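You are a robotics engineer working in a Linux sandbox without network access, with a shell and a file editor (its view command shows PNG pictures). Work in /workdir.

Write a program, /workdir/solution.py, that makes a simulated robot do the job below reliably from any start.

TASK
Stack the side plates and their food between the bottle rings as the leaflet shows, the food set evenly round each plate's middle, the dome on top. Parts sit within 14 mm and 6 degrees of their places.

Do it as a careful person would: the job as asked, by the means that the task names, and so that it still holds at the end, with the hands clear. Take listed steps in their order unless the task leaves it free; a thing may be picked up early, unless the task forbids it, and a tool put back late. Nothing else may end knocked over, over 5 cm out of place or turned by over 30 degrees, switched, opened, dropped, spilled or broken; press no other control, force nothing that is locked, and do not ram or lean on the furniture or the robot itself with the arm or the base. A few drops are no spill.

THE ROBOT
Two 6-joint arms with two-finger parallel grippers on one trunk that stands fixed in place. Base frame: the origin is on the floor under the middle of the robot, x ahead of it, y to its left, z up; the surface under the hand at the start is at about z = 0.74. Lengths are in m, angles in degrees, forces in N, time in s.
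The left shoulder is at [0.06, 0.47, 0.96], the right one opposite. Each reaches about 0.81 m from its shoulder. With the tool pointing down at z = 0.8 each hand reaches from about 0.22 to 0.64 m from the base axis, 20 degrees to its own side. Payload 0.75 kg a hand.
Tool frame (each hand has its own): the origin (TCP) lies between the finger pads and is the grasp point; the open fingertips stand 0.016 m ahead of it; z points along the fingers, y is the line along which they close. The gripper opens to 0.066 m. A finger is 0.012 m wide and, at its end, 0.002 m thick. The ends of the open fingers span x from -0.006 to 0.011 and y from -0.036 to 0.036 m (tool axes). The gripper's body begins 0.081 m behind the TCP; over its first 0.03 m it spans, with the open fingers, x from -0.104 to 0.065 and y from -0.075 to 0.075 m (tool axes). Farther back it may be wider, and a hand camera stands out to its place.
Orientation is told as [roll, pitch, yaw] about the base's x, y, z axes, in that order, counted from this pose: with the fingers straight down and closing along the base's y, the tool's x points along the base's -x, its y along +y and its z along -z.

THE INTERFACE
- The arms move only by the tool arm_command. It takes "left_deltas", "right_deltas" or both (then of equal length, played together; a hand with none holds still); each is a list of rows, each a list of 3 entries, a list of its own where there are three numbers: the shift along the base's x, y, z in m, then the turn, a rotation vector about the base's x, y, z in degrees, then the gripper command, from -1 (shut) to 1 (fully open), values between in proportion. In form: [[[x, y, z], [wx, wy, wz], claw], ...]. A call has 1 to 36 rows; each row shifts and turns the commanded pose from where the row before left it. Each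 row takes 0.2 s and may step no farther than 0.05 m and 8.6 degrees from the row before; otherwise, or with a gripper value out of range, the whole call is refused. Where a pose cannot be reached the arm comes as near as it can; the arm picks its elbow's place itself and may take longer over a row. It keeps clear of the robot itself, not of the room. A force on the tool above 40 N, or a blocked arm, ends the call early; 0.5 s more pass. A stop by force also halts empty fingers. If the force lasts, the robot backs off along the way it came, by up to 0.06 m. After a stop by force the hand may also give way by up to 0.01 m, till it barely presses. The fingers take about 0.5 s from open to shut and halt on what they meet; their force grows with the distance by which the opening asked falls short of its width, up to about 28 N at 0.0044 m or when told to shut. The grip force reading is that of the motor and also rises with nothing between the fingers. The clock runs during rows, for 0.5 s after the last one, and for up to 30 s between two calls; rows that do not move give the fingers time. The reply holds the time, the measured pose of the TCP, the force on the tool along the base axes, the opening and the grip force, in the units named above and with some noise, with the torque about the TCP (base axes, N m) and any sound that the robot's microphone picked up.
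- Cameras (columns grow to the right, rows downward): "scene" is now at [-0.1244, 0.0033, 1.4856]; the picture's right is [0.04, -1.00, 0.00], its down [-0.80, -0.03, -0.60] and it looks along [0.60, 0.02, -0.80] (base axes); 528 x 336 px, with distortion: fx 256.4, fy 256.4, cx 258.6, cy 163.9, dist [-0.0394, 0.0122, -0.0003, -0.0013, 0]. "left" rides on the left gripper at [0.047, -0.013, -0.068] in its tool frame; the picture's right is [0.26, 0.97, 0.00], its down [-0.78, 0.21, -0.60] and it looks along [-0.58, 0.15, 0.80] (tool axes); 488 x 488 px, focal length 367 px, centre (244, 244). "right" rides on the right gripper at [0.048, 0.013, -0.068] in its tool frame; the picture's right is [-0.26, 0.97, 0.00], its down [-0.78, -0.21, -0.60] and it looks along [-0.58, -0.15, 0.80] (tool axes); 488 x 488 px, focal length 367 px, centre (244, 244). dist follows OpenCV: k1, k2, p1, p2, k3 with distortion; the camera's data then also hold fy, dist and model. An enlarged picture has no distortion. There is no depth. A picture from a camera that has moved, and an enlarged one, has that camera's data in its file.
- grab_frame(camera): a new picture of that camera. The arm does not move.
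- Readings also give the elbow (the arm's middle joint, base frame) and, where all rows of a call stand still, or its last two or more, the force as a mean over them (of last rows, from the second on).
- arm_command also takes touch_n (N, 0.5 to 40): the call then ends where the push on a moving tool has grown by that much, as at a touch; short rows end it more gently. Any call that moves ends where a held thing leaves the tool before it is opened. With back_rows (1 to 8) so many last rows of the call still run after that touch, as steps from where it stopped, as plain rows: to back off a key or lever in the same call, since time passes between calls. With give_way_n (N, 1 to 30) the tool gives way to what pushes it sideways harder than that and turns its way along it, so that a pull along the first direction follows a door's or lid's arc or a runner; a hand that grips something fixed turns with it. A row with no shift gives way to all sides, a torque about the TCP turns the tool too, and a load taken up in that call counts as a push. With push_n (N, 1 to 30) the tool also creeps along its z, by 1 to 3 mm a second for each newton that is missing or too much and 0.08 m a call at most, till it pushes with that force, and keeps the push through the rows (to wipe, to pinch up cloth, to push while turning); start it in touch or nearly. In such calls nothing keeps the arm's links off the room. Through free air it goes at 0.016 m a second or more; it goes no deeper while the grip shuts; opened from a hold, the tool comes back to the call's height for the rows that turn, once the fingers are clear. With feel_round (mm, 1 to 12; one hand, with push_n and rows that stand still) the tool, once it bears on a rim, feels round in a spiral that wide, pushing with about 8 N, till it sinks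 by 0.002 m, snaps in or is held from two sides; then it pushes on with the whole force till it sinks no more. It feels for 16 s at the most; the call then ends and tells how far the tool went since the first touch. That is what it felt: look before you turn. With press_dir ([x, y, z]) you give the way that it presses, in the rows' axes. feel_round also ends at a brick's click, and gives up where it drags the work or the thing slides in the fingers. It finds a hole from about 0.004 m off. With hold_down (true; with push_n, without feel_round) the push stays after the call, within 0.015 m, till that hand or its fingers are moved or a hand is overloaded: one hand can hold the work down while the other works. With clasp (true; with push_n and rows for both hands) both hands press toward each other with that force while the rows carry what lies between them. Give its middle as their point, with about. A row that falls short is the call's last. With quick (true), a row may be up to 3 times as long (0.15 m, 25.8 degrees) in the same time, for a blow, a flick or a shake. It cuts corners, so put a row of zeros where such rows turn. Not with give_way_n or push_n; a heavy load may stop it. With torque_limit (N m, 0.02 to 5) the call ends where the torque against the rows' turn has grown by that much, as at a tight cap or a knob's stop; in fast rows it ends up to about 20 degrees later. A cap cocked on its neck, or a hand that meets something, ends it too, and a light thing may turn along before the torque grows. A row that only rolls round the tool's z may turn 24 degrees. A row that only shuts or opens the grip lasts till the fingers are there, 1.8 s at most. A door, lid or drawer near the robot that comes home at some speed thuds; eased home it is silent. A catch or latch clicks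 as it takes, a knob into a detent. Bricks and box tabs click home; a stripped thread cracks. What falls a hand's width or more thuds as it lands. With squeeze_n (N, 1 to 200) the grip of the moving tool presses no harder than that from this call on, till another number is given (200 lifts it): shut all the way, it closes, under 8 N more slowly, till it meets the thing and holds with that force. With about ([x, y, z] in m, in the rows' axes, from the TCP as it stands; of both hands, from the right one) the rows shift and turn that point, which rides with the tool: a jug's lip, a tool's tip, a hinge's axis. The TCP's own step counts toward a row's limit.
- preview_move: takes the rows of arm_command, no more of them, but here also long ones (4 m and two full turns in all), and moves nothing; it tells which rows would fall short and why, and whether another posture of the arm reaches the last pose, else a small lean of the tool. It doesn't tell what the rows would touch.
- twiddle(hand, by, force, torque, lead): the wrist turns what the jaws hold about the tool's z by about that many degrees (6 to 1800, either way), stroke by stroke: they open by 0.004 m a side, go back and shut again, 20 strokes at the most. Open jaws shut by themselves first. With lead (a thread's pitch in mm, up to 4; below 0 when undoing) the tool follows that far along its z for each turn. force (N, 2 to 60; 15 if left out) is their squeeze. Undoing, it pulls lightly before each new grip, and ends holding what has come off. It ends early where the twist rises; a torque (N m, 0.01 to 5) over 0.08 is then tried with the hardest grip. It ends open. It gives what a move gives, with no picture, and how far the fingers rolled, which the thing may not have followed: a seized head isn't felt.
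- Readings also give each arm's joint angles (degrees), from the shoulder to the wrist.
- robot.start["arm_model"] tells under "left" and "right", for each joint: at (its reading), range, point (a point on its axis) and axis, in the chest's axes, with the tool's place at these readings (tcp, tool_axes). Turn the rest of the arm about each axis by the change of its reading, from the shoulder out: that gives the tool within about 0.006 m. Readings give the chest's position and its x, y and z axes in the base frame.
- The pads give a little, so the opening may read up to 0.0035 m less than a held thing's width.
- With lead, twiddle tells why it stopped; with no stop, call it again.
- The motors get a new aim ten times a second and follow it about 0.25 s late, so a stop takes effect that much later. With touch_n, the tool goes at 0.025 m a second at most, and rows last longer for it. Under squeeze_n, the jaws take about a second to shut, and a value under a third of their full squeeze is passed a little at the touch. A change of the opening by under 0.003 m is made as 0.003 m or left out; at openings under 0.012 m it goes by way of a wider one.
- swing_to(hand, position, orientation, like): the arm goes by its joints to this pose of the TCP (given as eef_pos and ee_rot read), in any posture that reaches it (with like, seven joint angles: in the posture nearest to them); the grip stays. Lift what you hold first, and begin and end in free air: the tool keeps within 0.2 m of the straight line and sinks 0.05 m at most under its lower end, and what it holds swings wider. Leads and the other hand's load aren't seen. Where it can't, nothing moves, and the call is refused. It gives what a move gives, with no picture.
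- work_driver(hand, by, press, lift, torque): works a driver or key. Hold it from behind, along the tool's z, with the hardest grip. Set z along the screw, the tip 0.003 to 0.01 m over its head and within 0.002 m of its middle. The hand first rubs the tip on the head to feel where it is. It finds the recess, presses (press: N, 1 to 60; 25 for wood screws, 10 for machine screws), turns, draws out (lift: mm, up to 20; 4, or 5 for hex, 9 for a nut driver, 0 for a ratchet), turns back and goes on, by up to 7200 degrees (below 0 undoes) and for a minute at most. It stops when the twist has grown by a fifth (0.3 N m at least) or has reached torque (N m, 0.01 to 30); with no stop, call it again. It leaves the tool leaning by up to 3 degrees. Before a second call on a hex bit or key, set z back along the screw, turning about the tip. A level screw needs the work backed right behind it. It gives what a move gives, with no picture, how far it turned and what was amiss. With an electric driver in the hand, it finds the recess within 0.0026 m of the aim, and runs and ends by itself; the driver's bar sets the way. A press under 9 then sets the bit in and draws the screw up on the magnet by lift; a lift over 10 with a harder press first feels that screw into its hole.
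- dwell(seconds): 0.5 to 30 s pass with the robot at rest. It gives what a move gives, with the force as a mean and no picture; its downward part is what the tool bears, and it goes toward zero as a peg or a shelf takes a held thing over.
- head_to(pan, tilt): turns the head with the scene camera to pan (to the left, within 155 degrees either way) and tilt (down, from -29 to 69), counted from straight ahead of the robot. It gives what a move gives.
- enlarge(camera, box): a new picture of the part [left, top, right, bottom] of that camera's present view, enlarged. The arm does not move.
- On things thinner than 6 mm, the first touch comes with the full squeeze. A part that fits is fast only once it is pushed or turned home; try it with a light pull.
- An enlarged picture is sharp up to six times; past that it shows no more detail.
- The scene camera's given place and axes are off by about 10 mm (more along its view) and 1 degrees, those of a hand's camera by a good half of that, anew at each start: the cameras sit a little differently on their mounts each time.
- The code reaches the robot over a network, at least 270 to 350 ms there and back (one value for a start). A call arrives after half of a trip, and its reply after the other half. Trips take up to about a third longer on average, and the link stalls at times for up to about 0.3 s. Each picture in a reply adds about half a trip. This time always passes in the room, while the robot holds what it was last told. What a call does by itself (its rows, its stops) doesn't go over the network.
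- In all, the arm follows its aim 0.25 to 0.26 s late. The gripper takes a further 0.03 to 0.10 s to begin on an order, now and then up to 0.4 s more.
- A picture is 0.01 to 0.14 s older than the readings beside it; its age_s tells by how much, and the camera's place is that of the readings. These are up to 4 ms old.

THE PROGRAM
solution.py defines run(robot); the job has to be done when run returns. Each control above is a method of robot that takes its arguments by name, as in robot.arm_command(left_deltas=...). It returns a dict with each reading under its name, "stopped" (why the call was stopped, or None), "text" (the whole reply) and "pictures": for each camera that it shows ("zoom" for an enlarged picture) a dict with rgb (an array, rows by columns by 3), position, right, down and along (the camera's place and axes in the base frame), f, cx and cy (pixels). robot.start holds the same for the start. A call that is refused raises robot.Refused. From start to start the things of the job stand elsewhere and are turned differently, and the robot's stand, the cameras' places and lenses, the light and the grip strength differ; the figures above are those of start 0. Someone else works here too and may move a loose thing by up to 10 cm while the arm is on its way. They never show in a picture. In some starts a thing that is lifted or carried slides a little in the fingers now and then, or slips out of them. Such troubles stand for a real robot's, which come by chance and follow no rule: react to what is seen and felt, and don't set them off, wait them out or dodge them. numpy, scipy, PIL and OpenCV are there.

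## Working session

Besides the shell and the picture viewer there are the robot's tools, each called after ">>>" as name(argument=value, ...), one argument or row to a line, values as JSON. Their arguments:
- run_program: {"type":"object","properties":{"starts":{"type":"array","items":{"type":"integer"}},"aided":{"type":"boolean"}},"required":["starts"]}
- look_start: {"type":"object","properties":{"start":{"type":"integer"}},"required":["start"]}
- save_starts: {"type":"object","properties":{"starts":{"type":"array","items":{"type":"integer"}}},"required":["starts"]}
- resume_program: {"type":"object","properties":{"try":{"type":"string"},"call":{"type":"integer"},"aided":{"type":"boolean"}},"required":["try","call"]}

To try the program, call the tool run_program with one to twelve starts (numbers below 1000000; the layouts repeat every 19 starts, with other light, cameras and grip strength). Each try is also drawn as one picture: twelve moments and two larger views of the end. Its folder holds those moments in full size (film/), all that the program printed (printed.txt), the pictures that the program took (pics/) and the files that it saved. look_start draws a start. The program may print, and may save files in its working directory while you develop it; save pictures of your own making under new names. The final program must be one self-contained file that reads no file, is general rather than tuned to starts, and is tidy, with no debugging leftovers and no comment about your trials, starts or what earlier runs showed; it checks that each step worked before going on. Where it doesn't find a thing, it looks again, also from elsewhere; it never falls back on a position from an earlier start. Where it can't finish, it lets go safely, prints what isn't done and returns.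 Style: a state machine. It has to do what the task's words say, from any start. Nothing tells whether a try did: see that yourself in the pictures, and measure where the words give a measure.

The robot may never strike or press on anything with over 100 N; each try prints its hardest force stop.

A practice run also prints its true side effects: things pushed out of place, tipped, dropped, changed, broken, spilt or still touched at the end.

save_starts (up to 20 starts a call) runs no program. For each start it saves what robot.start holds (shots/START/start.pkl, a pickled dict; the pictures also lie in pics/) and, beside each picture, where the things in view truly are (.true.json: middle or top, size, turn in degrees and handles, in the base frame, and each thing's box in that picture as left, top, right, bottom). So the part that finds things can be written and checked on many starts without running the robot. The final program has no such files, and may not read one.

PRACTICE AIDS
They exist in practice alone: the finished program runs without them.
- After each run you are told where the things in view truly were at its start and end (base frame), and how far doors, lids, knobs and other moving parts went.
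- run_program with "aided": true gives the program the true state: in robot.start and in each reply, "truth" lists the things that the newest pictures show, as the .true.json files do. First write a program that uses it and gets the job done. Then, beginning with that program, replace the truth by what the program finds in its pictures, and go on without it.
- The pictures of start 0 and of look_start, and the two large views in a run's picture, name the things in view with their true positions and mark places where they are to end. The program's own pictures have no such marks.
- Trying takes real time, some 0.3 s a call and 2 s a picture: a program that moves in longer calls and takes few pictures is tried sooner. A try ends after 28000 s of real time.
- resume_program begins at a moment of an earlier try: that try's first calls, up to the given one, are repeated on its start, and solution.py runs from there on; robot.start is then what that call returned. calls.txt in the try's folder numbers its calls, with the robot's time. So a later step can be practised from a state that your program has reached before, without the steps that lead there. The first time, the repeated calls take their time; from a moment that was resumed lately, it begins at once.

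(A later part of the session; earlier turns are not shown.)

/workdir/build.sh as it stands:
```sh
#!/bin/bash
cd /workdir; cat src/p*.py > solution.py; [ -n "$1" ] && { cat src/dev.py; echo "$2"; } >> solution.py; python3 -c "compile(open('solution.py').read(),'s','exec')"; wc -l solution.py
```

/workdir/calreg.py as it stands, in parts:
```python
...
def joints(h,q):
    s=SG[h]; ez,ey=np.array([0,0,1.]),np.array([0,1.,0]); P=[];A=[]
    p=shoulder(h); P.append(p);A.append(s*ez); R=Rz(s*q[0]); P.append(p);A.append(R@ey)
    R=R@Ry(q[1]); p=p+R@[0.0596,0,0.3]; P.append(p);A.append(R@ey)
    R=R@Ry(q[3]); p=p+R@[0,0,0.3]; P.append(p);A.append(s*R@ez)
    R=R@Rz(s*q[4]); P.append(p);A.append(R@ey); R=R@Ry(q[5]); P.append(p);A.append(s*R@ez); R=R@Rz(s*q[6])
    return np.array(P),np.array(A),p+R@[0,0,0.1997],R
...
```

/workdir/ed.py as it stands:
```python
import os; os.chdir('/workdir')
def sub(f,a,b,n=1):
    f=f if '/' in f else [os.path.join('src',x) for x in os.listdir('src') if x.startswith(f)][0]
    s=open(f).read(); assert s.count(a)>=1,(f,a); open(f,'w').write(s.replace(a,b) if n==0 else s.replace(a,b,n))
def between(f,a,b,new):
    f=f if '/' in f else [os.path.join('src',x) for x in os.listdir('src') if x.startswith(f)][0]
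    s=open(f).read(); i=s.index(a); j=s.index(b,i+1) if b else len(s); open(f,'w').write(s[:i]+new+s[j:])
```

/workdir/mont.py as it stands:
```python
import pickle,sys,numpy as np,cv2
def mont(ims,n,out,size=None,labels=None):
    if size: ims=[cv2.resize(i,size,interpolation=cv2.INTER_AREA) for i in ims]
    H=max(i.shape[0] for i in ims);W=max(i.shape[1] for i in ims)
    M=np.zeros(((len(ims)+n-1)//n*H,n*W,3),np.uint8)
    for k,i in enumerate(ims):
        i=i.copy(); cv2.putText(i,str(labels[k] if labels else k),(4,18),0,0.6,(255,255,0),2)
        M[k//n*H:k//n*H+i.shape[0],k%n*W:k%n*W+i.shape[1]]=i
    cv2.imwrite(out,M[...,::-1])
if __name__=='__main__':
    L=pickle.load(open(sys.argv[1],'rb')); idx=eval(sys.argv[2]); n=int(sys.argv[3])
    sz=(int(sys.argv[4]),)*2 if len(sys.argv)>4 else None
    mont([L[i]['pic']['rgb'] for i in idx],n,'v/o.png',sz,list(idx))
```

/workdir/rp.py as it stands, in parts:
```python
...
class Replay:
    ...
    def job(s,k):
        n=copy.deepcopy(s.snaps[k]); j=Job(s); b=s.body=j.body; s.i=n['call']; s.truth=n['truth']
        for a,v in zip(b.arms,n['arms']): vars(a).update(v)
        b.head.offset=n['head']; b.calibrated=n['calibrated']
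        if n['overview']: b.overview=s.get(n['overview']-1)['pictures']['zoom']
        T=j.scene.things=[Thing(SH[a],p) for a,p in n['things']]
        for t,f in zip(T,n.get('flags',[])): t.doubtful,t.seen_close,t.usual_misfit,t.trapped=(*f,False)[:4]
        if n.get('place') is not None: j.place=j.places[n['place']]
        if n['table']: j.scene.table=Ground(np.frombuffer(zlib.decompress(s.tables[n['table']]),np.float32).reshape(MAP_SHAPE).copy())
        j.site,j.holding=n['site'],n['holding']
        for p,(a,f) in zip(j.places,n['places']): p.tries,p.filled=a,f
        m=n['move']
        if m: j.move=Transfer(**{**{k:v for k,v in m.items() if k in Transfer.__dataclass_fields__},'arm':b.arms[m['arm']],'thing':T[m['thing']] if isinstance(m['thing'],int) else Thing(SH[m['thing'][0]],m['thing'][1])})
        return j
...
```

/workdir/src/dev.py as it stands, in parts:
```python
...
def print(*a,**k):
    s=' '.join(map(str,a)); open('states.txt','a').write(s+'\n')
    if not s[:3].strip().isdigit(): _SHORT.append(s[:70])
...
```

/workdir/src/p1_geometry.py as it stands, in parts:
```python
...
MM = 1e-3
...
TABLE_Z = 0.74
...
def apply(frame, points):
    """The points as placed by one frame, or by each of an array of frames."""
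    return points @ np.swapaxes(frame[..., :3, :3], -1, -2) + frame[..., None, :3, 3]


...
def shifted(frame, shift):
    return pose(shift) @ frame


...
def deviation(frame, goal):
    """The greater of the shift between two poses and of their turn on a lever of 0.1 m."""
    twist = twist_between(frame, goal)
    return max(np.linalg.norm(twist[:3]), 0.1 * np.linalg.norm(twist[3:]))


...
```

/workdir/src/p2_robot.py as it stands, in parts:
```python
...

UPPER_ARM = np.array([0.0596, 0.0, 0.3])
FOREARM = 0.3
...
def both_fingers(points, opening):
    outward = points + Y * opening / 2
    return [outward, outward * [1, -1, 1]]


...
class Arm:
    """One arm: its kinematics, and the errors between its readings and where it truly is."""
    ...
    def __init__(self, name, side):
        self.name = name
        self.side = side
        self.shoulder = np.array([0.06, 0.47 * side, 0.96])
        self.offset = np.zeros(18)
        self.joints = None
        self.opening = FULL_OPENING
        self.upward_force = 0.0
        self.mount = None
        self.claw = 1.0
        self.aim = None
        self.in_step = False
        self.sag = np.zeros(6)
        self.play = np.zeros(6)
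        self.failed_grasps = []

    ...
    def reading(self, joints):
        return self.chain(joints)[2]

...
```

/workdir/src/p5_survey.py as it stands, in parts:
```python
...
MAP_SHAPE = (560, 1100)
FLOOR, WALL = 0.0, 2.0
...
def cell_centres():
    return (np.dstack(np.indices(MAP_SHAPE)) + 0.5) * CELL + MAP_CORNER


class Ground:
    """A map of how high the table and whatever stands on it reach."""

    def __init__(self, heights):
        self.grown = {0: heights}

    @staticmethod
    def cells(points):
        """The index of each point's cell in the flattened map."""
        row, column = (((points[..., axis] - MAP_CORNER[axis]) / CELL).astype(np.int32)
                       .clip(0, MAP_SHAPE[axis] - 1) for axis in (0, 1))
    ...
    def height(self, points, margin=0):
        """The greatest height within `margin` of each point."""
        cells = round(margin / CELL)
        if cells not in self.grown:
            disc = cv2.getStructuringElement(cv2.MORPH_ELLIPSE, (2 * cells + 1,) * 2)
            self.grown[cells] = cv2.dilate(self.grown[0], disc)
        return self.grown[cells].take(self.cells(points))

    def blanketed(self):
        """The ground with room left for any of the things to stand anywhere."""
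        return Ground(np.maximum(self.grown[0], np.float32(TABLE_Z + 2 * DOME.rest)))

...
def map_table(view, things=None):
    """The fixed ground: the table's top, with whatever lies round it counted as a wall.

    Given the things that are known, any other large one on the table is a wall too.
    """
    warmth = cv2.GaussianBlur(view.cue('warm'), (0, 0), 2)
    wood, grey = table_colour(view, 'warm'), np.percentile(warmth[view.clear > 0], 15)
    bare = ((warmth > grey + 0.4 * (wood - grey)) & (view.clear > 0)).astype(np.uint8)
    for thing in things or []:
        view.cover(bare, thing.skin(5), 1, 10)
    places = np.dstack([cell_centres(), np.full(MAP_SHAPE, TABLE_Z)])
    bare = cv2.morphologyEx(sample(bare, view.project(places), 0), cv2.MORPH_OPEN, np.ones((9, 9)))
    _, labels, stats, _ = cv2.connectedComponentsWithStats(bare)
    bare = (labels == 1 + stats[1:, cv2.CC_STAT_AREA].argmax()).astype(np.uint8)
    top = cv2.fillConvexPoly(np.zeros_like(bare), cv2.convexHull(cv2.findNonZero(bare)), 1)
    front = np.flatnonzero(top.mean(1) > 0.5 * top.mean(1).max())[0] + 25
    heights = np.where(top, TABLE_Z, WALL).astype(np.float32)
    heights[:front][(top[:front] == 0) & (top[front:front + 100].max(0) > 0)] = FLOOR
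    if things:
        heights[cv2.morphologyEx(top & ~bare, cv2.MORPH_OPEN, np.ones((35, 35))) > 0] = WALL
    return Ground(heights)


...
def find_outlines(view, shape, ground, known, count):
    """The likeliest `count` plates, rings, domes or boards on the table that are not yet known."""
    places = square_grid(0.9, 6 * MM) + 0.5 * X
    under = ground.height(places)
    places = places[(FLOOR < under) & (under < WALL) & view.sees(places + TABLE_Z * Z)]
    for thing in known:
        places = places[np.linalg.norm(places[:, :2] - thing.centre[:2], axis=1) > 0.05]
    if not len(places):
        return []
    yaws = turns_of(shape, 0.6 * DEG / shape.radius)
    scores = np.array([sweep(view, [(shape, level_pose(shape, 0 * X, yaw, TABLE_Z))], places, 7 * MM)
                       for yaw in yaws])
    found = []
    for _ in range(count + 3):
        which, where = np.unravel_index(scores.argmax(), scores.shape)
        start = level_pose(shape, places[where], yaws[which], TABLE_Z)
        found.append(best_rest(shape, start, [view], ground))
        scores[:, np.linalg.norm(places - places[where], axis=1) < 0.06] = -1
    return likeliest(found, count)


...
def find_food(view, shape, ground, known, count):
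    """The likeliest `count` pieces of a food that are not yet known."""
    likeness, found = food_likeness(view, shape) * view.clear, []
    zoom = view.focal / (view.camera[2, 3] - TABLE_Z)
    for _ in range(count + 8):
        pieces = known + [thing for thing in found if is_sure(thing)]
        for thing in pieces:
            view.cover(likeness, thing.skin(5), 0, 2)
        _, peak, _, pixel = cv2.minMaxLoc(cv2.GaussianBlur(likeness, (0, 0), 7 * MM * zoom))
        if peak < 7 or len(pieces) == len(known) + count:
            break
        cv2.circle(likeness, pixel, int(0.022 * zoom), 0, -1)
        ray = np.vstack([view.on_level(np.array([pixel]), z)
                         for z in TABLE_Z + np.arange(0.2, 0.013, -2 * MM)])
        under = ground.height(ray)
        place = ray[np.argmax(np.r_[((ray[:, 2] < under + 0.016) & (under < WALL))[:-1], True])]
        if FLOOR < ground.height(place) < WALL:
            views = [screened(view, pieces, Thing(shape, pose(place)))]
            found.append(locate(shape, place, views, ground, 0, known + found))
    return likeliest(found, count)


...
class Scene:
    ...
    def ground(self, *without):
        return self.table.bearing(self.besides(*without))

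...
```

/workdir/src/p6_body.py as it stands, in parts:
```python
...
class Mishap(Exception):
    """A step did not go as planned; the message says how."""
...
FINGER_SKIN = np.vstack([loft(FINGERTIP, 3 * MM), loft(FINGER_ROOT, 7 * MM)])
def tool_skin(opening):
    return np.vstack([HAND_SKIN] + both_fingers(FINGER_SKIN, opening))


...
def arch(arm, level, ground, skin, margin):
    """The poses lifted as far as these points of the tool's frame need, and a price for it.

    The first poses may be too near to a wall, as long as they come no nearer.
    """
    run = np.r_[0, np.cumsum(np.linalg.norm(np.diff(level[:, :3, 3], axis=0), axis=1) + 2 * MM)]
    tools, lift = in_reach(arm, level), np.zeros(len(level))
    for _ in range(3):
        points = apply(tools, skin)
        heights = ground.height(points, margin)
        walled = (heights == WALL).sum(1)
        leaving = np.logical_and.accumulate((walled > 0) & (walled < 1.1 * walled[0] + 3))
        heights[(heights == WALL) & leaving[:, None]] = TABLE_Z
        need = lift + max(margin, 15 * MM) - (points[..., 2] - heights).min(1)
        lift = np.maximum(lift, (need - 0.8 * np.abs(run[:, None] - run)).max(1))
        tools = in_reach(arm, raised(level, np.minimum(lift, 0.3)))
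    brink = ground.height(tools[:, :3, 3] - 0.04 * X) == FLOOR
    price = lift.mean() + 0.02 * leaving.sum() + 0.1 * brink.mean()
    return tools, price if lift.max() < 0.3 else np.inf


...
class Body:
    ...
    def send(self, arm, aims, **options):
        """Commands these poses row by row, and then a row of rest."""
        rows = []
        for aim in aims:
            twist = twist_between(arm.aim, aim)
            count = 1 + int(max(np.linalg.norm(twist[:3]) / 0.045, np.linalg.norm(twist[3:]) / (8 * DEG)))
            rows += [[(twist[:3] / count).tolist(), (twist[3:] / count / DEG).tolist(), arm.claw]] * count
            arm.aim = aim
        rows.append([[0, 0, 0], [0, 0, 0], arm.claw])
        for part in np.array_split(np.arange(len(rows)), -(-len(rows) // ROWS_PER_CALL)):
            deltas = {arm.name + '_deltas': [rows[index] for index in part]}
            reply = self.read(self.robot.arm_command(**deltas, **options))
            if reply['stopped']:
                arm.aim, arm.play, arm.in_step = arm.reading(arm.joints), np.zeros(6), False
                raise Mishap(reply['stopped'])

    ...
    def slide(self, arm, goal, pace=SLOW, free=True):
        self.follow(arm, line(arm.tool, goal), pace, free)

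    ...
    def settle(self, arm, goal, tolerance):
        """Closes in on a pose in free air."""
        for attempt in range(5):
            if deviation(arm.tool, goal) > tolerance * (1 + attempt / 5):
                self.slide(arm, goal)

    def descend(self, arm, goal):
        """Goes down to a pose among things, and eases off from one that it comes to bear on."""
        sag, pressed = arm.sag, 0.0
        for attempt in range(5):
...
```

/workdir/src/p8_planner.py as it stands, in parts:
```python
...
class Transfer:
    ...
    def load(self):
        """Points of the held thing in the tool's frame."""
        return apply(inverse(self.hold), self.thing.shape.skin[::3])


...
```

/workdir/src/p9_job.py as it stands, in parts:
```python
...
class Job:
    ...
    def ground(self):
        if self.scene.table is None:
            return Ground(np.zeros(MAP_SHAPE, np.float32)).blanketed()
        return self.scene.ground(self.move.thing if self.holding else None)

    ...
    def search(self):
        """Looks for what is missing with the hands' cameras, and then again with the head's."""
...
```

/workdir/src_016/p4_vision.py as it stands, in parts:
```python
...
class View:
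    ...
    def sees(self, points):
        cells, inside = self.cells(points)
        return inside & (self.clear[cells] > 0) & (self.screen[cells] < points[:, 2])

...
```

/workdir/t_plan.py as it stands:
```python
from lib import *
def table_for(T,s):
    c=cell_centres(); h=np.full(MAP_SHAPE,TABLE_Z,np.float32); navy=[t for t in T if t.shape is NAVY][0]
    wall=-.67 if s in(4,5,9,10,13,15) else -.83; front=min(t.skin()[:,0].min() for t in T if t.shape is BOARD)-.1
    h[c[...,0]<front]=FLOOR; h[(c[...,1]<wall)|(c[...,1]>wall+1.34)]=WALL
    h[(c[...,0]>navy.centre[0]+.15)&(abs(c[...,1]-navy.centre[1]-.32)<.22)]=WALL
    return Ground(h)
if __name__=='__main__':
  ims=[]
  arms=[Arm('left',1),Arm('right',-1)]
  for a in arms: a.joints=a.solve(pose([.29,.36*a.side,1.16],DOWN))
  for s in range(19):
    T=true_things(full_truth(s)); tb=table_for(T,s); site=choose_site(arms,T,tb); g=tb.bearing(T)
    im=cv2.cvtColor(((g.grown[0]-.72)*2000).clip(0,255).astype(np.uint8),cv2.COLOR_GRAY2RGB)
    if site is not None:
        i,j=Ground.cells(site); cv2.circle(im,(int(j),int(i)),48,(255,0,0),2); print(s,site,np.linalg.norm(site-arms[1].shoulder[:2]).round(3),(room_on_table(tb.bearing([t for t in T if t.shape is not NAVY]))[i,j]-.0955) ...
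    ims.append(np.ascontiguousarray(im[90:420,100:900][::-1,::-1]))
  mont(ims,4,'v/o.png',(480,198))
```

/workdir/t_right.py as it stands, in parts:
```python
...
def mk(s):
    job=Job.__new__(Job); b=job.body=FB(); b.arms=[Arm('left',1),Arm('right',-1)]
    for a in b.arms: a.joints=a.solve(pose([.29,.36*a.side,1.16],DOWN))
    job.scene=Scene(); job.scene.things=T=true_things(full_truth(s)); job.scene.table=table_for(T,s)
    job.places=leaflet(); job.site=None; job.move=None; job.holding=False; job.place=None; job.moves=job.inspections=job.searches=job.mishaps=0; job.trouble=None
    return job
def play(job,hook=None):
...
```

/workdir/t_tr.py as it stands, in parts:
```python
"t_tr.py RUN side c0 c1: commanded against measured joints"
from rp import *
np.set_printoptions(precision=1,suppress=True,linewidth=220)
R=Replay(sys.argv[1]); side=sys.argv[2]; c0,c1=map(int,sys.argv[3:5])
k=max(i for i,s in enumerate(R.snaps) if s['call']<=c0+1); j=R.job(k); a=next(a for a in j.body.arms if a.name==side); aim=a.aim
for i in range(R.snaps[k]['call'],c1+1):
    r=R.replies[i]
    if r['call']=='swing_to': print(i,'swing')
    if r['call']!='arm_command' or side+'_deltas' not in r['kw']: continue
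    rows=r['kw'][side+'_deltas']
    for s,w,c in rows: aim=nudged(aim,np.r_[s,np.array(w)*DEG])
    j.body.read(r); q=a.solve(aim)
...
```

```bash
cd /workdir && cat > t_trunk.py <<'EOF'
from lib import *
import re
O=pickle.load(open('runs/019_start4/trunk.pkl','rb')); arms={'left':Arm('left',1),'right':Arm('right',-1)}
D=[];FREE=[]
for n,L,t in O:
    m=re.search(r"\(row (\d+): ([^;]*); short by ([\d.]+) m and ([\d.]+)",t)
    if not m: FREE.append((n,L[-1])); continue
    k=int(m[1])-2
    if 'body' not in m[2] or k<1: print(n,k,m[2],m[3],L[max(k,0),:3,3]); continue
    D.append((n,shifted(L[k],X*float(m[3])),float(m[4])))
print(len(D),len(FREE))
if __name__=='__main__':
    D.sort(key=lambda d:abs(d[1][1,3]))
    for n,T,a in D[::3]:
        P=apply(T,tool_skin(.066)); Q=P[P[:,2]<.87]; q=Q[Q[:,0].argmin()] if len(Q) else 0*X; f=apply(T,np.vstack(both_fingers(FINGER_SKIN,.066)))
        print(n[0],(T[:3,3]/MM).round(),'min',(P[P[:,0].argmin()]/MM).round(),'fing',(f[f[:,0].argmin()]/MM).round(),a)
    print(sorted([(T[:3,3]/MM).round().astype(int).tolist() for n,T in FREE])[:25])
EOF
python3 t_trunk.py
```

```text
137 123
r [268.   0. 771.] min [160. -87. 969.] fing [184. -32. 819.] 0.0
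r [220. -17. 850.] min [  80.  -67. 1041.] fing [128. -36. 890.] 0.0
r [229. -21. 782.] min [173. -51. 869.] fing [177. -48. 843.] 0.0
l [221.  42. 816.] min [138.  79. 897.] fing [168. 116. 862.] 0.0
r [249.  48. 845.] min [  83.  -16. 1009.] fing [155.  50. 881.] 0.0
l [218.  63. 819.] min [169. 125. 896.] fing [172. 114. 872.] 0.0
r [224.  77. 846.] min [  81.   68. 1041.] fing [133.  72. 889.] 0.0
r [194. -93. 842.] min [ 157. -124.  927.] fing [ 180. -125.  828.] 0.0
l [215. 101. 837.] min [146.  79. 921.] fing [153.  87. 896.] 0.0
l [210. 120. 835.] min [174. 163. 915.] fing [176. 191. 870.] 0.0
r [ 229. -127.  793.] min [ 171. -189.  863.] fing [ 176. -176.  841.] 0.0
r [ 225. -132.  760.] min [ 172. -132.  856.] fing [ 175. -131.  830.] 0.0
r [ 225. -160.  818.] min [ 141. -224.  881.] fing [ 170. -243.  841.] 0.0
l [238. 182. 845.] min [  58.  166. 1006.] fing [141. 189. 869.] 0.0
r [ 223. -217.  769.] min [ 153. -237.  843.] fing [ 175. -275.  812.] 0.0
r [ 219. -229.  808.] min [ 179. -230.  810.] fing [ 179. -230.  810.] 0.0
l [267. 240. 763.] min [134. 122. 927.] fing [179. 226. 813.] 0.0
l [255. 289. 786.] min [172. 396. 835.] fing [194. 300. 842.] 0.0
l [229. 312. 811.] min [155. 322. 893.] fing [165. 364. 871.] 0.0
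l [103. 336. 870.] min [ 30. 313. 950.] fing [ 39. 321. 926.] 0.0
r [ 175. -362.  862.] min [  80. -244. 1050.] fing [ 100. -351.  930.] 0.0
l [195. 385. 810.] min [157. 352. 895.] fing [180. 418. 821.] 0.0
l [206. 391. 873.] min [141. 459. 929.] fing [147. 440. 912.] 0.0
r [ 195. -408.  867.] min [ 119. -360.  931.] fing [ 141. -329.  901.] 0.0
r [ 266. -430.  830.] min [  81. -344.  959.] fing [ 172. -441.  867.] 0.0
r [ 240. -453.  770.] min [ 164. -443.  878.] fing [ 173. -445.  846.] 0.0
r [ 221. -461.  854.] min [ 141. -435.  926.] fing [ 152. -438.  902.] 0.0
r [ 202. -469.  853.] min [ 124. -427.  937.] fing [ 143. -476.  936.] 0.0
l [191. 482. 872.] min [160. 532. 951.] fing [172. 509. 852.] 0.0
l [185. 498. 911.] min [146. 503. 917.] fing [146. 503. 917.] 0.0
r [ 197. -509.  882.] min [ 130. -568.  948.] fing [ 137. -511.  945.] 0.0
r [ 233. -515.  841.] min [ 153. -459.  931.] fing [ 164. -476.  905.] 0.0
r [ 229. -526.  805.] min [ 169. -455.  865.] fing [ 178. -473.  846.] 0.0
r [ 217. -537.  829.] min [ 139. -554.  922.] fing [ 153. -592.  888.] 0.0
l [251. 544. 840.] min [ 87. 676. 960.] fing [156. 572. 858.] 0.0
l [214. 553. 818.] min [156. 567. 911.] fing [160. 563. 884.] 0.0
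l [220. 565. 793.] min [149. 662. 872.] fing [172. 567. 856.] 0.0
r [ 147. -570.  896.] min [  94. -564.  979.] fing [  99. -611.  956.] 0.0
l [228. 578. 770.] min [171. 498. 821.] fing [175. 521. 809.] 0.0
r [ 210. -580.  860.] min [  43. -593. 1035.] fing [ 132. -539.  911.] 0.0
l [175. 583. 888.] min [129. 527. 967.] fing [133. 550. 953.] 0.0
l [207. 594. 836.] min [172. 614. 974.] fing [179. 567. 832.] 0.0
l [119. 599. 878.] min [ 64. 553. 962.] fing [ 68. 561. 937.] 0.0
l [145. 607. 884.] min [ -29.  567. 1047.] fing [ 46. 599. 908.] 0.0
l [202. 629. 858.] min [137. 578. 927.] fing [144. 587. 903.] 0.0
r [ 194. -696.  758.] min [ 113. -671.  846.] fing [ 139. -717.  842.] 0.0
[[90, -784, 899], [90, -782, 793], [90, -764, 1016], [90, -760, 801], [90, -758, 1086], [90, -755, 779], [90, -740, 836], [90, -740, 1112], [90, -734, 836], [90, -734, 977], [90, -727, 819], [90, -725, 882], [90, -703, 906], [90, -697, 841], [90, -691, 807], [90, -691, 885], [90, -681, 879], [90, -677, 880], [90, -673, 890], [90, -665, 784], [90, -662, 861], [90, -647, 895], [90, -643, 829], [90, -638, 920], [90, -618, 876]]
```

```bash
cd /workdir && cat > t_trunk2.py <<'EOF'
from t_trunk import *
from scipy.optimize import least_squares
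S=tool_skin(.066)
def boxd(P,p):
    d=np.stack([P[...,0]-p[0],np.abs(P[...,1])-p[1],P[...,2]-p[2]],-1); return np.linalg.norm(np.maximum(d,0),axis=-1)+np.minimum(d.max(-1),0)
def cyld(P,p):
    d=np.stack([np.hypot(P[...,0]-.06,np.abs(P[...,1])-.47)-p[3],P[...,2]-p[4]],-1); return np.linalg.norm(np.maximum(d,0),axis=-1)+np.minimum(d.max(-1),0)
T=np.array([d[1] for d in D]); P=apply(T,S)
f=lambda p:np.minimum(boxd(P,p),cyld(P,p)).min(1)
r=least_squares(f,[.175,.62,.865,.1,.96],loss='soft_l1',f_scale=.003); print(r.x); e=f(r.x)/MM; print(np.sort(e).round())
for i in e.argsort()[-14:]:
    d=np.minimum(boxd(P[i],r.x),cyld(P[i],r.x)); print(D[i][0],(T[i,:3,3]/MM).round(),e[i].round(),'tool pt',(S[d.argmin()]/MM).round(),'at',(P[i,d.argmin()]/MM).round(),'axis',T[i,:3,2].round(2))
EOF
python3 t_trunk2.py
```

```text
137 123
[0.1775 0.6003 0.8364 0.0838 0.9592]
[-25. -20. -19. -18. -17. -17. -16. -14. -13. -11. -11. -10.  -9.  -8.  -8.  -7.  -7.  -7.  -7.  -6.  -6.  -6.  -5.  -5.  -5.  -5.  -5.  -4.  -4.  -4.  -4.  -4.  -3.  -3.  -3.  -3.  -3.
  -2.  -2.  -2.  -2.  -2.  -2.  -1.  -1.  -1.  -1.  -1.  -1.  -1.  -1.  -1.  -1.  -1.  -1.  -1.  -0.  -0.  -0.  -0.  -0.  -0.  -0.  -0.  -0.  -0.   0.   0.   0.   0.   0.   0.   0.   0.
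   0.   1.   1.   1.   1.   1.   1.   1.   1.   1.   1.   1.   1.   1.   1.   1.   1.   1.   1.   1.   2.   2.   2.   2.   2.   2.   2.   2.   2.   2.   2.   2.   2.   2.   2.   2.   3.
   3.   3.   3.   3.   3.   3.   3.   3.   3.   3.   3.   4.   5.   8.  10.  10.  11.  11.  12.  14.  16.  17.  21.  22.  22.  41.]
left [185. 498. 911.] 5.0 tool pt [ -4. -36.  16.] at [146. 492. 912.] axis [-0.49  0.28 -0.83]
left [339. -73. 821.] 8.0 tool pt [-104.  -23. -139.] at [185.   8. 840.] axis [ 0.59 -0.45 -0.68]
right [ 233. -515.  841.] 10.0 tool pt [  32.   74. -105.] at [ 153. -459.  931.] axis [ 0.04 -0.28 -0.96]
left [229. 535. 875.] 10.0 tool pt [ 32.  74. -75.] at [125. 538. 912.] axis [ 0.46 -0.53 -0.71]
right [ 175. -362.  862.] 11.0 tool pt [11. 34.  5.] at [ 187. -336.  840.] axis [ 0.17 -0.55 -0.82]
left [191. 482. 872.] 11.0 tool pt [-4. 36. 16.] at [183. 510. 846.] axis [-0.45 -0.34 -0.83]
left [170. 532. 927.] 12.0 tool pt [  8. -36.  16.] at [150. 502. 911.] axis [-0.55  0.25 -0.8 ]
right [ 266. -340.  774.] 14.0 tool pt [-104.   17.  -95.] at [ 182. -426.  849.] axis [-0.    0.26 -0.97]
right [ 167. -538.  897.] 16.0 tool pt [  9. -34.  16.] at [ 129. -542.  902.] axis [-0.57  0.54 -0.62]
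right [ 147. -570.  896.] 17.0 tool pt [ 59.  28. -68.] at [ 128. -523.  976.] axis [-0.21  0.11 -0.97]
left [202. 629. 858.] 21.0 tool pt [-99. -28. -95.] at [161. 497. 884.] axis [-0.15  0.62 -0.77]
left [129. 583. 883.] 22.0 tool pt [ 9. 34. 16.] at [ 94. 570. 874.] axis [-0.01 -0.64 -0.77]
right [ 200. -513.  897.] 22.0 tool pt [ 16.  50. -20.] at [ 156. -514.  932.] axis [-0.24  0.43 -0.87]
left [ 149.  514. 1029.] 41.0 tool pt [  8. -36.  16.] at [ 136.  490. 1000.] axis [ 0.54  0.06 -0.84]
```

```bash
cd /workdir && cat t_right.py; python3 - <<'EOF'
from ed import *
sub('p2','''UPPER_ARM = np.array''','''TRUNK_CORNER = np.array([0.19, 0.62, 0.87])
SHOULDER = np.array([0.06, 0.47, 0.96])
UPPER_ARM = np.array''')
sub('p2',"np.array([0.06, 0.47 * side, 0.96])","SHOULDER * [1, side, 1]")
sub('p5','''class Ground:
    """A map of how high the table and whatever stands on it reach."""
''','''def trunk_heights():
    """A map of the robot's own trunk and shoulders, with some room to spare."""
    places = np.abs(cell_centres())
    heights = np.where((places < TRUNK_CORNER[:2]).all(-1), TRUNK_CORNER[2], FLOOR)
    heights[np.linalg.norm(places - SHOULDER[:2], axis=-1) < 0.125] = SHOULDER[2] + 0.09
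    return heights.astype(np.float32)


class Ground:
    """A map of how high the robot's trunk, the table and whatever stands on it reach."""
''')
sub('p5','''    def blanketed(self):''','''    def on_table(self, points):
        under = self.height(points)
        return (FLOOR < under) & (under < WALL) & (points[..., 0] > TRUNK_CORNER[0])

    def blanketed(self):''')
sub('p5',"    return Ground(heights)\n","    return Ground(np.maximum(heights, trunk_heights()))\n")
sub('p5','''    under = ground.height(places)
    places = places[(FLOOR < under) & (under < WALL) & view.sees(places + TABLE_Z * Z)]''','''    places = places[ground.on_table(places) & view.sees(places + TABLE_Z * Z)]''')
sub('p5',"        if FLOOR < ground.height(place) < WALL:","        if ground.on_table(place):")
sub('p6',"    brink = ground.height(tools[:, :3, 3] - 0.04 * X) == FLOOR","    brink = ~ground.on_table(tools[:, :3, 3] - 0.04 * X)")
sub('p9',"Ground(np.zeros(MAP_SHAPE, np.float32)).blanketed()","Ground(trunk_heights()).blanketed()")
sub('p6','''            if reply['stopped']:
                arm.aim, arm.play, arm.in_step = arm.reading(arm.joints), np.zeros(6), False
                raise Mishap(reply['stopped'])''','''            shortfalls = [f'{key}: {reply[key]}' for key in reply if 'out of reach' in key]
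            if reply['stopped'] or shortfalls:
                arm.aim, arm.play, arm.in_step = arm.reading(arm.joints), np.zeros(6), False
                raise Mishap(reply['stopped'] or shortfalls[0])''')
sub('p6','''                self.slide(arm, goal)

    def descend''','''                self.slide(arm, goal)
        if deviation(arm.tool, goal) > tolerance + 6 * MM:
            raise Mishap(f'the {arm.name} hand does not get to its pose')

    def descend''')
sub('./rp.py',"reshape(MAP_SHAPE).copy())","reshape(MAP_SHAPE).clip(trunk_heights()))")
EOF
```

```text
from t_plan import *
class FB: pass
def mk(s):
    job=Job.__new__(Job); b=job.body=FB(); b.arms=[Arm('left',1),Arm('right',-1)]
    for a in b.arms: a.joints=a.solve(pose([.29,.36*a.side,1.16],DOWN))
    job.scene=Scene(); job.scene.things=T=true_things(full_truth(s)); job.scene.table=table_for(T,s)
    job.places=leaflet(); job.site=None; job.move=None; job.holding=False; job.place=None; job.moves=job.inspections=job.searches=job.mishaps=0; job.trouble=None
    return job
def play(job,hook=None):
    out=[]; rest=lambda a:a.solve(pose([.29,.36*a.side,1.16],DOWN))
    for t in job.scene.things: t.seen_close=True
    while job.decide() is State.APPROACH:
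        m=job.move; a=m.arm; g=m.start@m.hold; tag=''; top=is_toppled(m.thing)
        p1=route(a,backed(g,HOVER),job.scene.ground(),tool_skin(.066)); a.joints=a.joints_for(raised(g,.03)); job.holding=True; a.opening=m.width
        c,tool,op=job.release_plan(m.goal); p2=route(a,raised(tool,.035),job.ground(),np.vstack([tool_skin(a.opening),m.load()]))
        a.joints=a.joints_for(backed(tool,HOVER)); job.holding=False; f=tool@inverse(m.hold); a.opening=.066
        if top: f=laid(m.thing.shape,f[:3,3],lying_flat(m.thing.shape,f),TABLE_Z)
        m.thing.place(f)
        p3=route(a,a.reading(rest(a)),job.ground().blanketed(),tool_skin(.066),(0.05, 0.024, 0.012, 0.004))
        if p1 is None or p2 is None or p3 is None or not np.isfinite(c): tag='!!%d%d%d'%(p1 is None,p2 is None,p3 is None)
        a.joints=rest(a)
        out.append('%s%s%s%.0f%s'%(m.thing.shape.name[:2] if m.thing.shape is not RING else 'ri',a.name[0].upper(),('T' if is_toppled(m.thing) else 'U') if top else '>' if np.linalg.norm(m.goal[:2,3]-job.site)>.06 else '=',m.cost,tag))
        if hook: hook(job,m)
    return out
if __name__=='__main__':
  rng=np.random.default_rng(int(sys.argv[1]))
  for s in range(int(sys.argv[1]),19,2):
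    job=mk(s); t0=time.time()
    for sh in (APPLE,BROWNIE):
        t=job.scene.of(sh)[rng.integers(2)]
        t.place(laid(sh,t.centre,rotation(rng.uniform(-3,3)*Z)@rotation(sh.topples[rng.integers(len(sh.topples))]),TABLE_Z+.01))
    out=play(job); print(s,'%.0fs'%(time.time()-t0),len(out),' '.join(out),job.trouble,flush=True)
```

```bash
cd /workdir && cat t_plan.py | head -30; cat > t_all.py <<'EOF'
from t_right import *
for s in range(int(sys.argv[1]),19,2):
    job=mk(s); job.scene.table=Ground(np.maximum(job.scene.table.grown[0],trunk_heights())); t0=time.time()
    out=play(job); print(s,'%.0fs'%(time.time()-t0),len(out),' '.join(out),job.trouble,flush=True)
EOF
(python3 t_all.py 0 > a0.txt 2>&1 & python3 t_all.py 1 > a1.txt 2>&1; wait); cat a0.txt a1.txt | sort -n
```

```text
from lib import *
def table_for(T,s):
    c=cell_centres(); h=np.full(MAP_SHAPE,TABLE_Z,np.float32); navy=[t for t in T if t.shape is NAVY][0]
    wall=-.67 if s in(4,5,9,10,13,15) else -.83; front=min(t.skin()[:,0].min() for t in T if t.shape is BOARD)-.1
    h[c[...,0]<front]=FLOOR; h[(c[...,1]<wall)|(c[...,1]>wall+1.34)]=WALL
    h[(c[...,0]>navy.centre[0]+.15)&(abs(c[...,1]-navy.centre[1]-.32)<.22)]=WALL
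    return Ground(h)
if __name__=='__main__':
  ims=[]
  arms=[Arm('left',1),Arm('right',-1)]
  for a in arms: a.joints=a.solve(pose([.29,.36*a.side,1.16],DOWN))
  for s in range(19):
    T=true_things(full_truth(s)); tb=table_for(T,s); site=choose_site(arms,T,tb); g=tb.bearing(T)
    im=cv2.cvtColor(((g.grown[0]-.72)*2000).clip(0,255).astype(np.uint8),cv2.COLOR_GRAY2RGB)
    if site is not None:
        i,j=Ground.cells(site); cv2.circle(im,(int(j),int(i)),48,(255,0,0),2); print(s,site,np.linalg.norm(site-arms[1].shoulder[:2]).round(3),(room_on_table(tb.bearing([t for t in T if t.shape is not NAVY]))[i,j]-.0955).round(3))
    ims.append(np.ascontiguousarray(im[90:420,100:900][::-1,::-1]))
  mont(ims,4,'v/o.png',(480,198))
0 12s 16 naR=2 apR=1 apR=1 apR=1 riL>3 riR=1 paL>7 paR=2 brR=0 brR=0 riL>3 riR=0 paR=2 peR=0 peR=6 doR=0 None
1 10s 15 naR=2 apR=1 apR=1 apR=1 riR=2 paL>6 paR=2 brR=0 brR=0 riL>4 riR=1 paR=2 peR=1 peR=1 doR=0 None
2 10s 15 naR=2 apR=1 apR=1 apR=1 riR=3 paL>7 paR=2 brR=0 brR=0 riL>4 riR=2 paR=2 peR=2 peR=2 doR=0 None
3 10s 15 naR=2 apR=1 apR=1 apR=1 riR=3 paL>6 paR=2 brR=0 brR=0 riL>3 riR=1 paR=2 peR=0 peR=3 doR=0 None
4 13s 17 naR=3 apR=2 apR=5 apR>9 apR=1 riL>8 riR=3 paL>7 paR=2 brR=0 brR=1 riL>8 riR=3 paR=2 peR=1 peR=1 doR=0 None
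5 12s 16 naR=2 apR=1 apR=3 apR=3 riL>5 riR=1 paL>6 paR=2 brR=0 brR=1 riL>5 riR=1 paR=2 peR=1 peR=1 doR=0 None
6 10s 15 naR=2 apR=1 apR=1 apR=1 riR=1 paL>6 paR=2 brR=0 brR=1 riL>3 riR=0 paR=2 peR=1 peR=1 doR=0 None
7 10s 15 naR=2 apR=1 apR=1 apR=1 riR=2 paL>6 paR=2 brR=0 brR=0 riL>4 riR=1 paR=2 peR=0 peR=1 doR=0 None
8 10s 15 naR=2 apR=1 apR=1 apR=1 riR=1 paL>7 paR=2 brR=0 brR=1 riL>3 riR=1 paR=2 peR=0 peR=1 doR=0 None
9 14s 17 naR=2 apR=2 apR=5 apL>8 apR=5 riL>8 riR=3 paL>7 paR=2 brR=0 brR=1 riL>8 riR=3 paR=2 peR=1 peR=1 doR=0 None
10 13s 17 naR=2 apR=2 apR=5 apR>9 apR=1 riL>8 riR=3 paL>7 paR=2 brR=0 brR=1 riL>8 riR=3 paR=2 peR=1 peR=1 doR=0 None
11 45s 22 naR>7 naL=3 apL=3 apR>4 apL=1 apR>4 apL=1 riL=0 paL=2 brR>4 brL=0 brR>4 brL=0 riL=0 paR>6 paL=2 peR>4 peL=1 peR>5 peL=1 doR>3 doL=0 None
12 10s 15 naR=2 apR=1 apR=1 apR=1 riR=2 paL>7 paR=2 brR=0 brR=0 riL>3 riR=1 paR=2 peR=0 peR=1 doR=0 None
13 16s 16 naR=2 apR=1 apR=2 apR=3 riL>5 riR=1 paL>6 paR=2 brR=0 brR=4 riL>5 riR=1 paR=2 peR=1 peR=1 doR=0 None
14 10s 15 naR=2 apR=1 apR=1 apR=1 riR=1 paL>6 paR=2 brR=0 brR=0 riL>4 riR=1 paR=2 peR=1 peR=3 doR=0 None
15 13s 16 naR=2 apR=1 apR=1 apR=3 riL>7 riR=4 paL>7 paR=2 brR=0 brR=1 riL>7 riR=4 paR=2 peR=5 peR=6 doR=0 None
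16 10s 15 naR=2 apR=1 apR=1 apR=1 riR=1 paL>6 paR=2 brR=0 brR=0 riL>3 riR=0 paR=2 peR=0 peR=1 doR=0 None
17 10s 15 naR=2 apR=1 apR=1 apR=1 riL>3 riR=1 paR=3 brR=0 brR=0 riL>3 riR=1 paR=2 peR=0 peR=1 doR=0 None
18 9s 15 naR=2 apR=1 apR=1 apR=1 riR=1 paL>6 paR=2 brR=0 brR=0 riL>3 riR=0 paR=2 peR=0 peR=1 doR=0 None
```

```bash
cd /workdir && for r in 68 69 73 64 75; do echo == $r; grep -B2 -A8 -E "^[a-z_]+:" runs/018_start$r/states.txt | sed 's/  */ /g; s/ \[[0-9]*s\]//' | cut -c1-130; done
```

```text
== 68
 5 c76 lift navy(1 3 0 y0 t6/6) open 5.3 F[ 5. 7. -9.]
 6 c79 carry navy(3 8 16 y0 t10/0) open 0.0 F[ 2. 0. -1.]
carry: stopped in row 6 (right hand): the held thing left the tool; the commanded pose is now the measured one
 7 c88 recover navy(4 2 9 y0 t6/0) open 15.8
 8 c90 survey n=14 ?navy(4 2 9 y0 t6/0)
 9 c97 decide
 10 c97 inspect navy(4 2 9 y0 t6/0) -> navy(7 1 0 y0 t0/0) s0.88
 11 c107 survey n=14 navy(7 1 0 y0 t0/0)
 12 c111 decide right apple piece cost 0.6 w28/44 to [ 53.4 -69.6 75.9] tilt 0>0
 13 c111 approach appl(2 3 -1 y-2 t0/0) open 65.7 s0.78
 14 c119 grip appl(4 2 -1 y-1 t0/0) open 27.1 F[-4. -5. 3.]
--
 31 c196 lift appl(1 3 -0 y-0 t0/0) open 27.1 F[ 1. 1. -6.]
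 32 c199 carry appl(-146 504 30 y-54 t0/0) open 0.0 F[ 3. -0. -1.]
carry: stopped in row 30 (right hand): the held thing left the tool; the commanded pose is now the measured one
 33 c200 recover appl(-5 -2 26 y122 t0/0) open 39.9
 34 c202 survey n=14 navy(9 0 0 y0 t0/0) bott(-3 5 -0 y0 t0/0) appl(5 6 -0 y4 t0/0) ?appl(-5 -2 26 y122 t0/0)
 35 c210 decide
 36 c210 inspect appl(-5 -2 26 y122 t0/0) -> appl(5 2 -0 y2 t0/0) s0.86
 37 c220 survey n=14 navy(9 0 0 y0 t0/0) bott(-3 5 -0 y0 t0/0)
 38 c224 decide right apple piece cost 8.0 w27/33 to [ 48.2 -69.6 75.9] tilt 0>0
 39 c224 approach appl(5 2 -1 y1 t0/0) open 66.0 s0.88
 40 c232 grip appl(6 3 -1 y0 t0/0) open 24.8 F[-8. 3. 4.]
== 69
 99 c499 lift patt(2 -4 -5 y0 t1/0) open 4.0 F[ 9. 4. -9.]
100 c502 carry patt(-13 21 17 y0 t1/0) open 0.0 F[-2. -1. 0.]
carry: stopped in row 11 (right hand): the held thing left the tool; the commanded pose is now the measured one
101 c503 recover patt(13 -25 2 y0 t1/0) open 15.8
102 c505 survey n=14 ?patt(13 -25 2 y0 t1/0)
103 c512 decide
104 c512 inspect patt(13 -25 2 y0 t1/0) -> patt(-1 -7 -0 y0 t0/0) s0.90
105 c520 survey n=14
106 c524 decide right patterned plate cost 1.8 w4/20 to [ 55.4 -61.9 88.2] tilt 0>0
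107 c524 approach patt(1 -9 -0 y0 t0/0) open 65.7 s0.74
108 c535 grip patt(-2 -10 -0 y0 t0/0) open 4.0 F[-10. -1. 3.]
== 73
 20 c144 grip appl(1 -4 -0 y-1 t0/0) open 26.8 F[-4. -6. 4.]
 21 c149 lift appl(6 -4 -0 y3 t0/0) open 10.8 F[ 4. 6. -0.]
lift: stopped in row 7 (right hand): the held thing left the tool; the commanded pose is now the measured one
 22 c150 recover appl(5 -5 -0 y3 t0/0) open 40.0
 23 c152 survey n=14 pale(3 -6 0 y0 t0/0) navy(-9 -6 0 y0 t0/0) bott(4 -2 -0 y-1 t0/0) ?appl(5 -5 -0 y3 t0/0) appl(-10 -7 0 y-2 t0
 24 c159 decide
 25 c159 inspect appl(5 -5 -0 y3 t0/0) -> appl(-0 -4 -1 y-1 t0/0) s0.84
 26 c168 survey n=14 pale(3 -6 0 y0 t0/0) navy(-9 -6 0 y0 t0/0) bott(4 -2 -0 y-1 t0/0) appl(-10 -7 0 y-2 t0/0)
 27 c172 decide right apple piece cost 0.8 w28/44 to [ 47.2 -58. 75.9] tilt 0>0
 28 c172 approach appl(-0 -4 -0 y-2 t0/0) open 66.0 s0.77
 29 c180 grip appl(1 -5 -0 y-2 t0/0) open 26.8 F[ 9. 11. 3.]
== 64
 88 c449 decide right bottle ring cost 1.6 w2/18 to [ 52.4 -59.3 84.2] tilt 0>0
 89 c449 approach bott(-13 -82 -0 y4 t0/0) open 65.9 s0.18
approach: the bottle ring is not where it was seen
 90 c454 recover bott(-13 -82 -0 y4 t0/0) open 65.9
 91 c456 survey n=14 ?bott(-13 -82 -0 y4 t0/0) pepp(2 5 -0 y1 t0/5)
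 92 c462 decide
 93 c462 inspect bott(-13 -82 -0 y4 t0/0) -> bott(-2 9 0 y1 t0/0) s0.94
 94 c471 survey n=14 bott(-2 9 0 y1 t0/0) pepp(2 5 -0 y1 t0/5)
 95 c475 decide left bottle ring cost 4.4 w2/18 to [38.5 9.3 77. ] tilt 0>0
 96 c475 approach bott(-2 8 0 y1 t0/0) open 65.9 s0.92
 97 c483 grip bott(-2 5 0 y0 t0/0) open 1.7 F[0. 1. 5.]
== 75
106 c545 decide right pepper cost 1.3 w27/43 to [ 51.3 -62.3 88.9] tilt 22>0
107 c545 approach pepp(-2 -4 -1 y0 t27/27) open 66.1 s0.81
approach: there is no sure grasp on the pepper
108 c560 recover pepp(-2 -4 -1 y0 t27/27) open 66.1
109 c562 survey n=14
110 c568 decide right pepper cost 3.2 w27/43 to [ 51.3 -62.3 88.9] tilt 27>0
111 c568 approach pepp(-4 -4 1 y0 t29/27) open 66.1 s0.84
112 c576 grip pepp(-5 -5 1 y0 t29/27) open 26.9 F[-2. -5. 2.]
113 c582 lift pepp(-5 -4 1 y0 t30/27) open 26.9 F[ 3. 4. -7.]
114 c585 carry pepp(-2 -3 2 y-1 t0/4) open 26.9 F[ 3. 1. -5.]
115 c590 set_down pepp(-2 -3 -2 y-0 t1/5) open 38.9 goal-err pepp(-2 -2 -0 y0 t0/5) F[ 2. 0. -6.]
```

```bash
cd /workdir && ./build.sh dev 'DROP={"navy":(1,.4,(.1,1)),"pale":(1,.35,(.1,1)),"patterned":(1,.5,(.1,1)),"ring":(2,.3,(.1,1)),"brownie":(1,.4,(.1,1)),"pepper":(1,.4,(.1,1)),"dome":(1,.5,(.1,1))}; TIP=.4'
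```

```text
2496 solution.py
```

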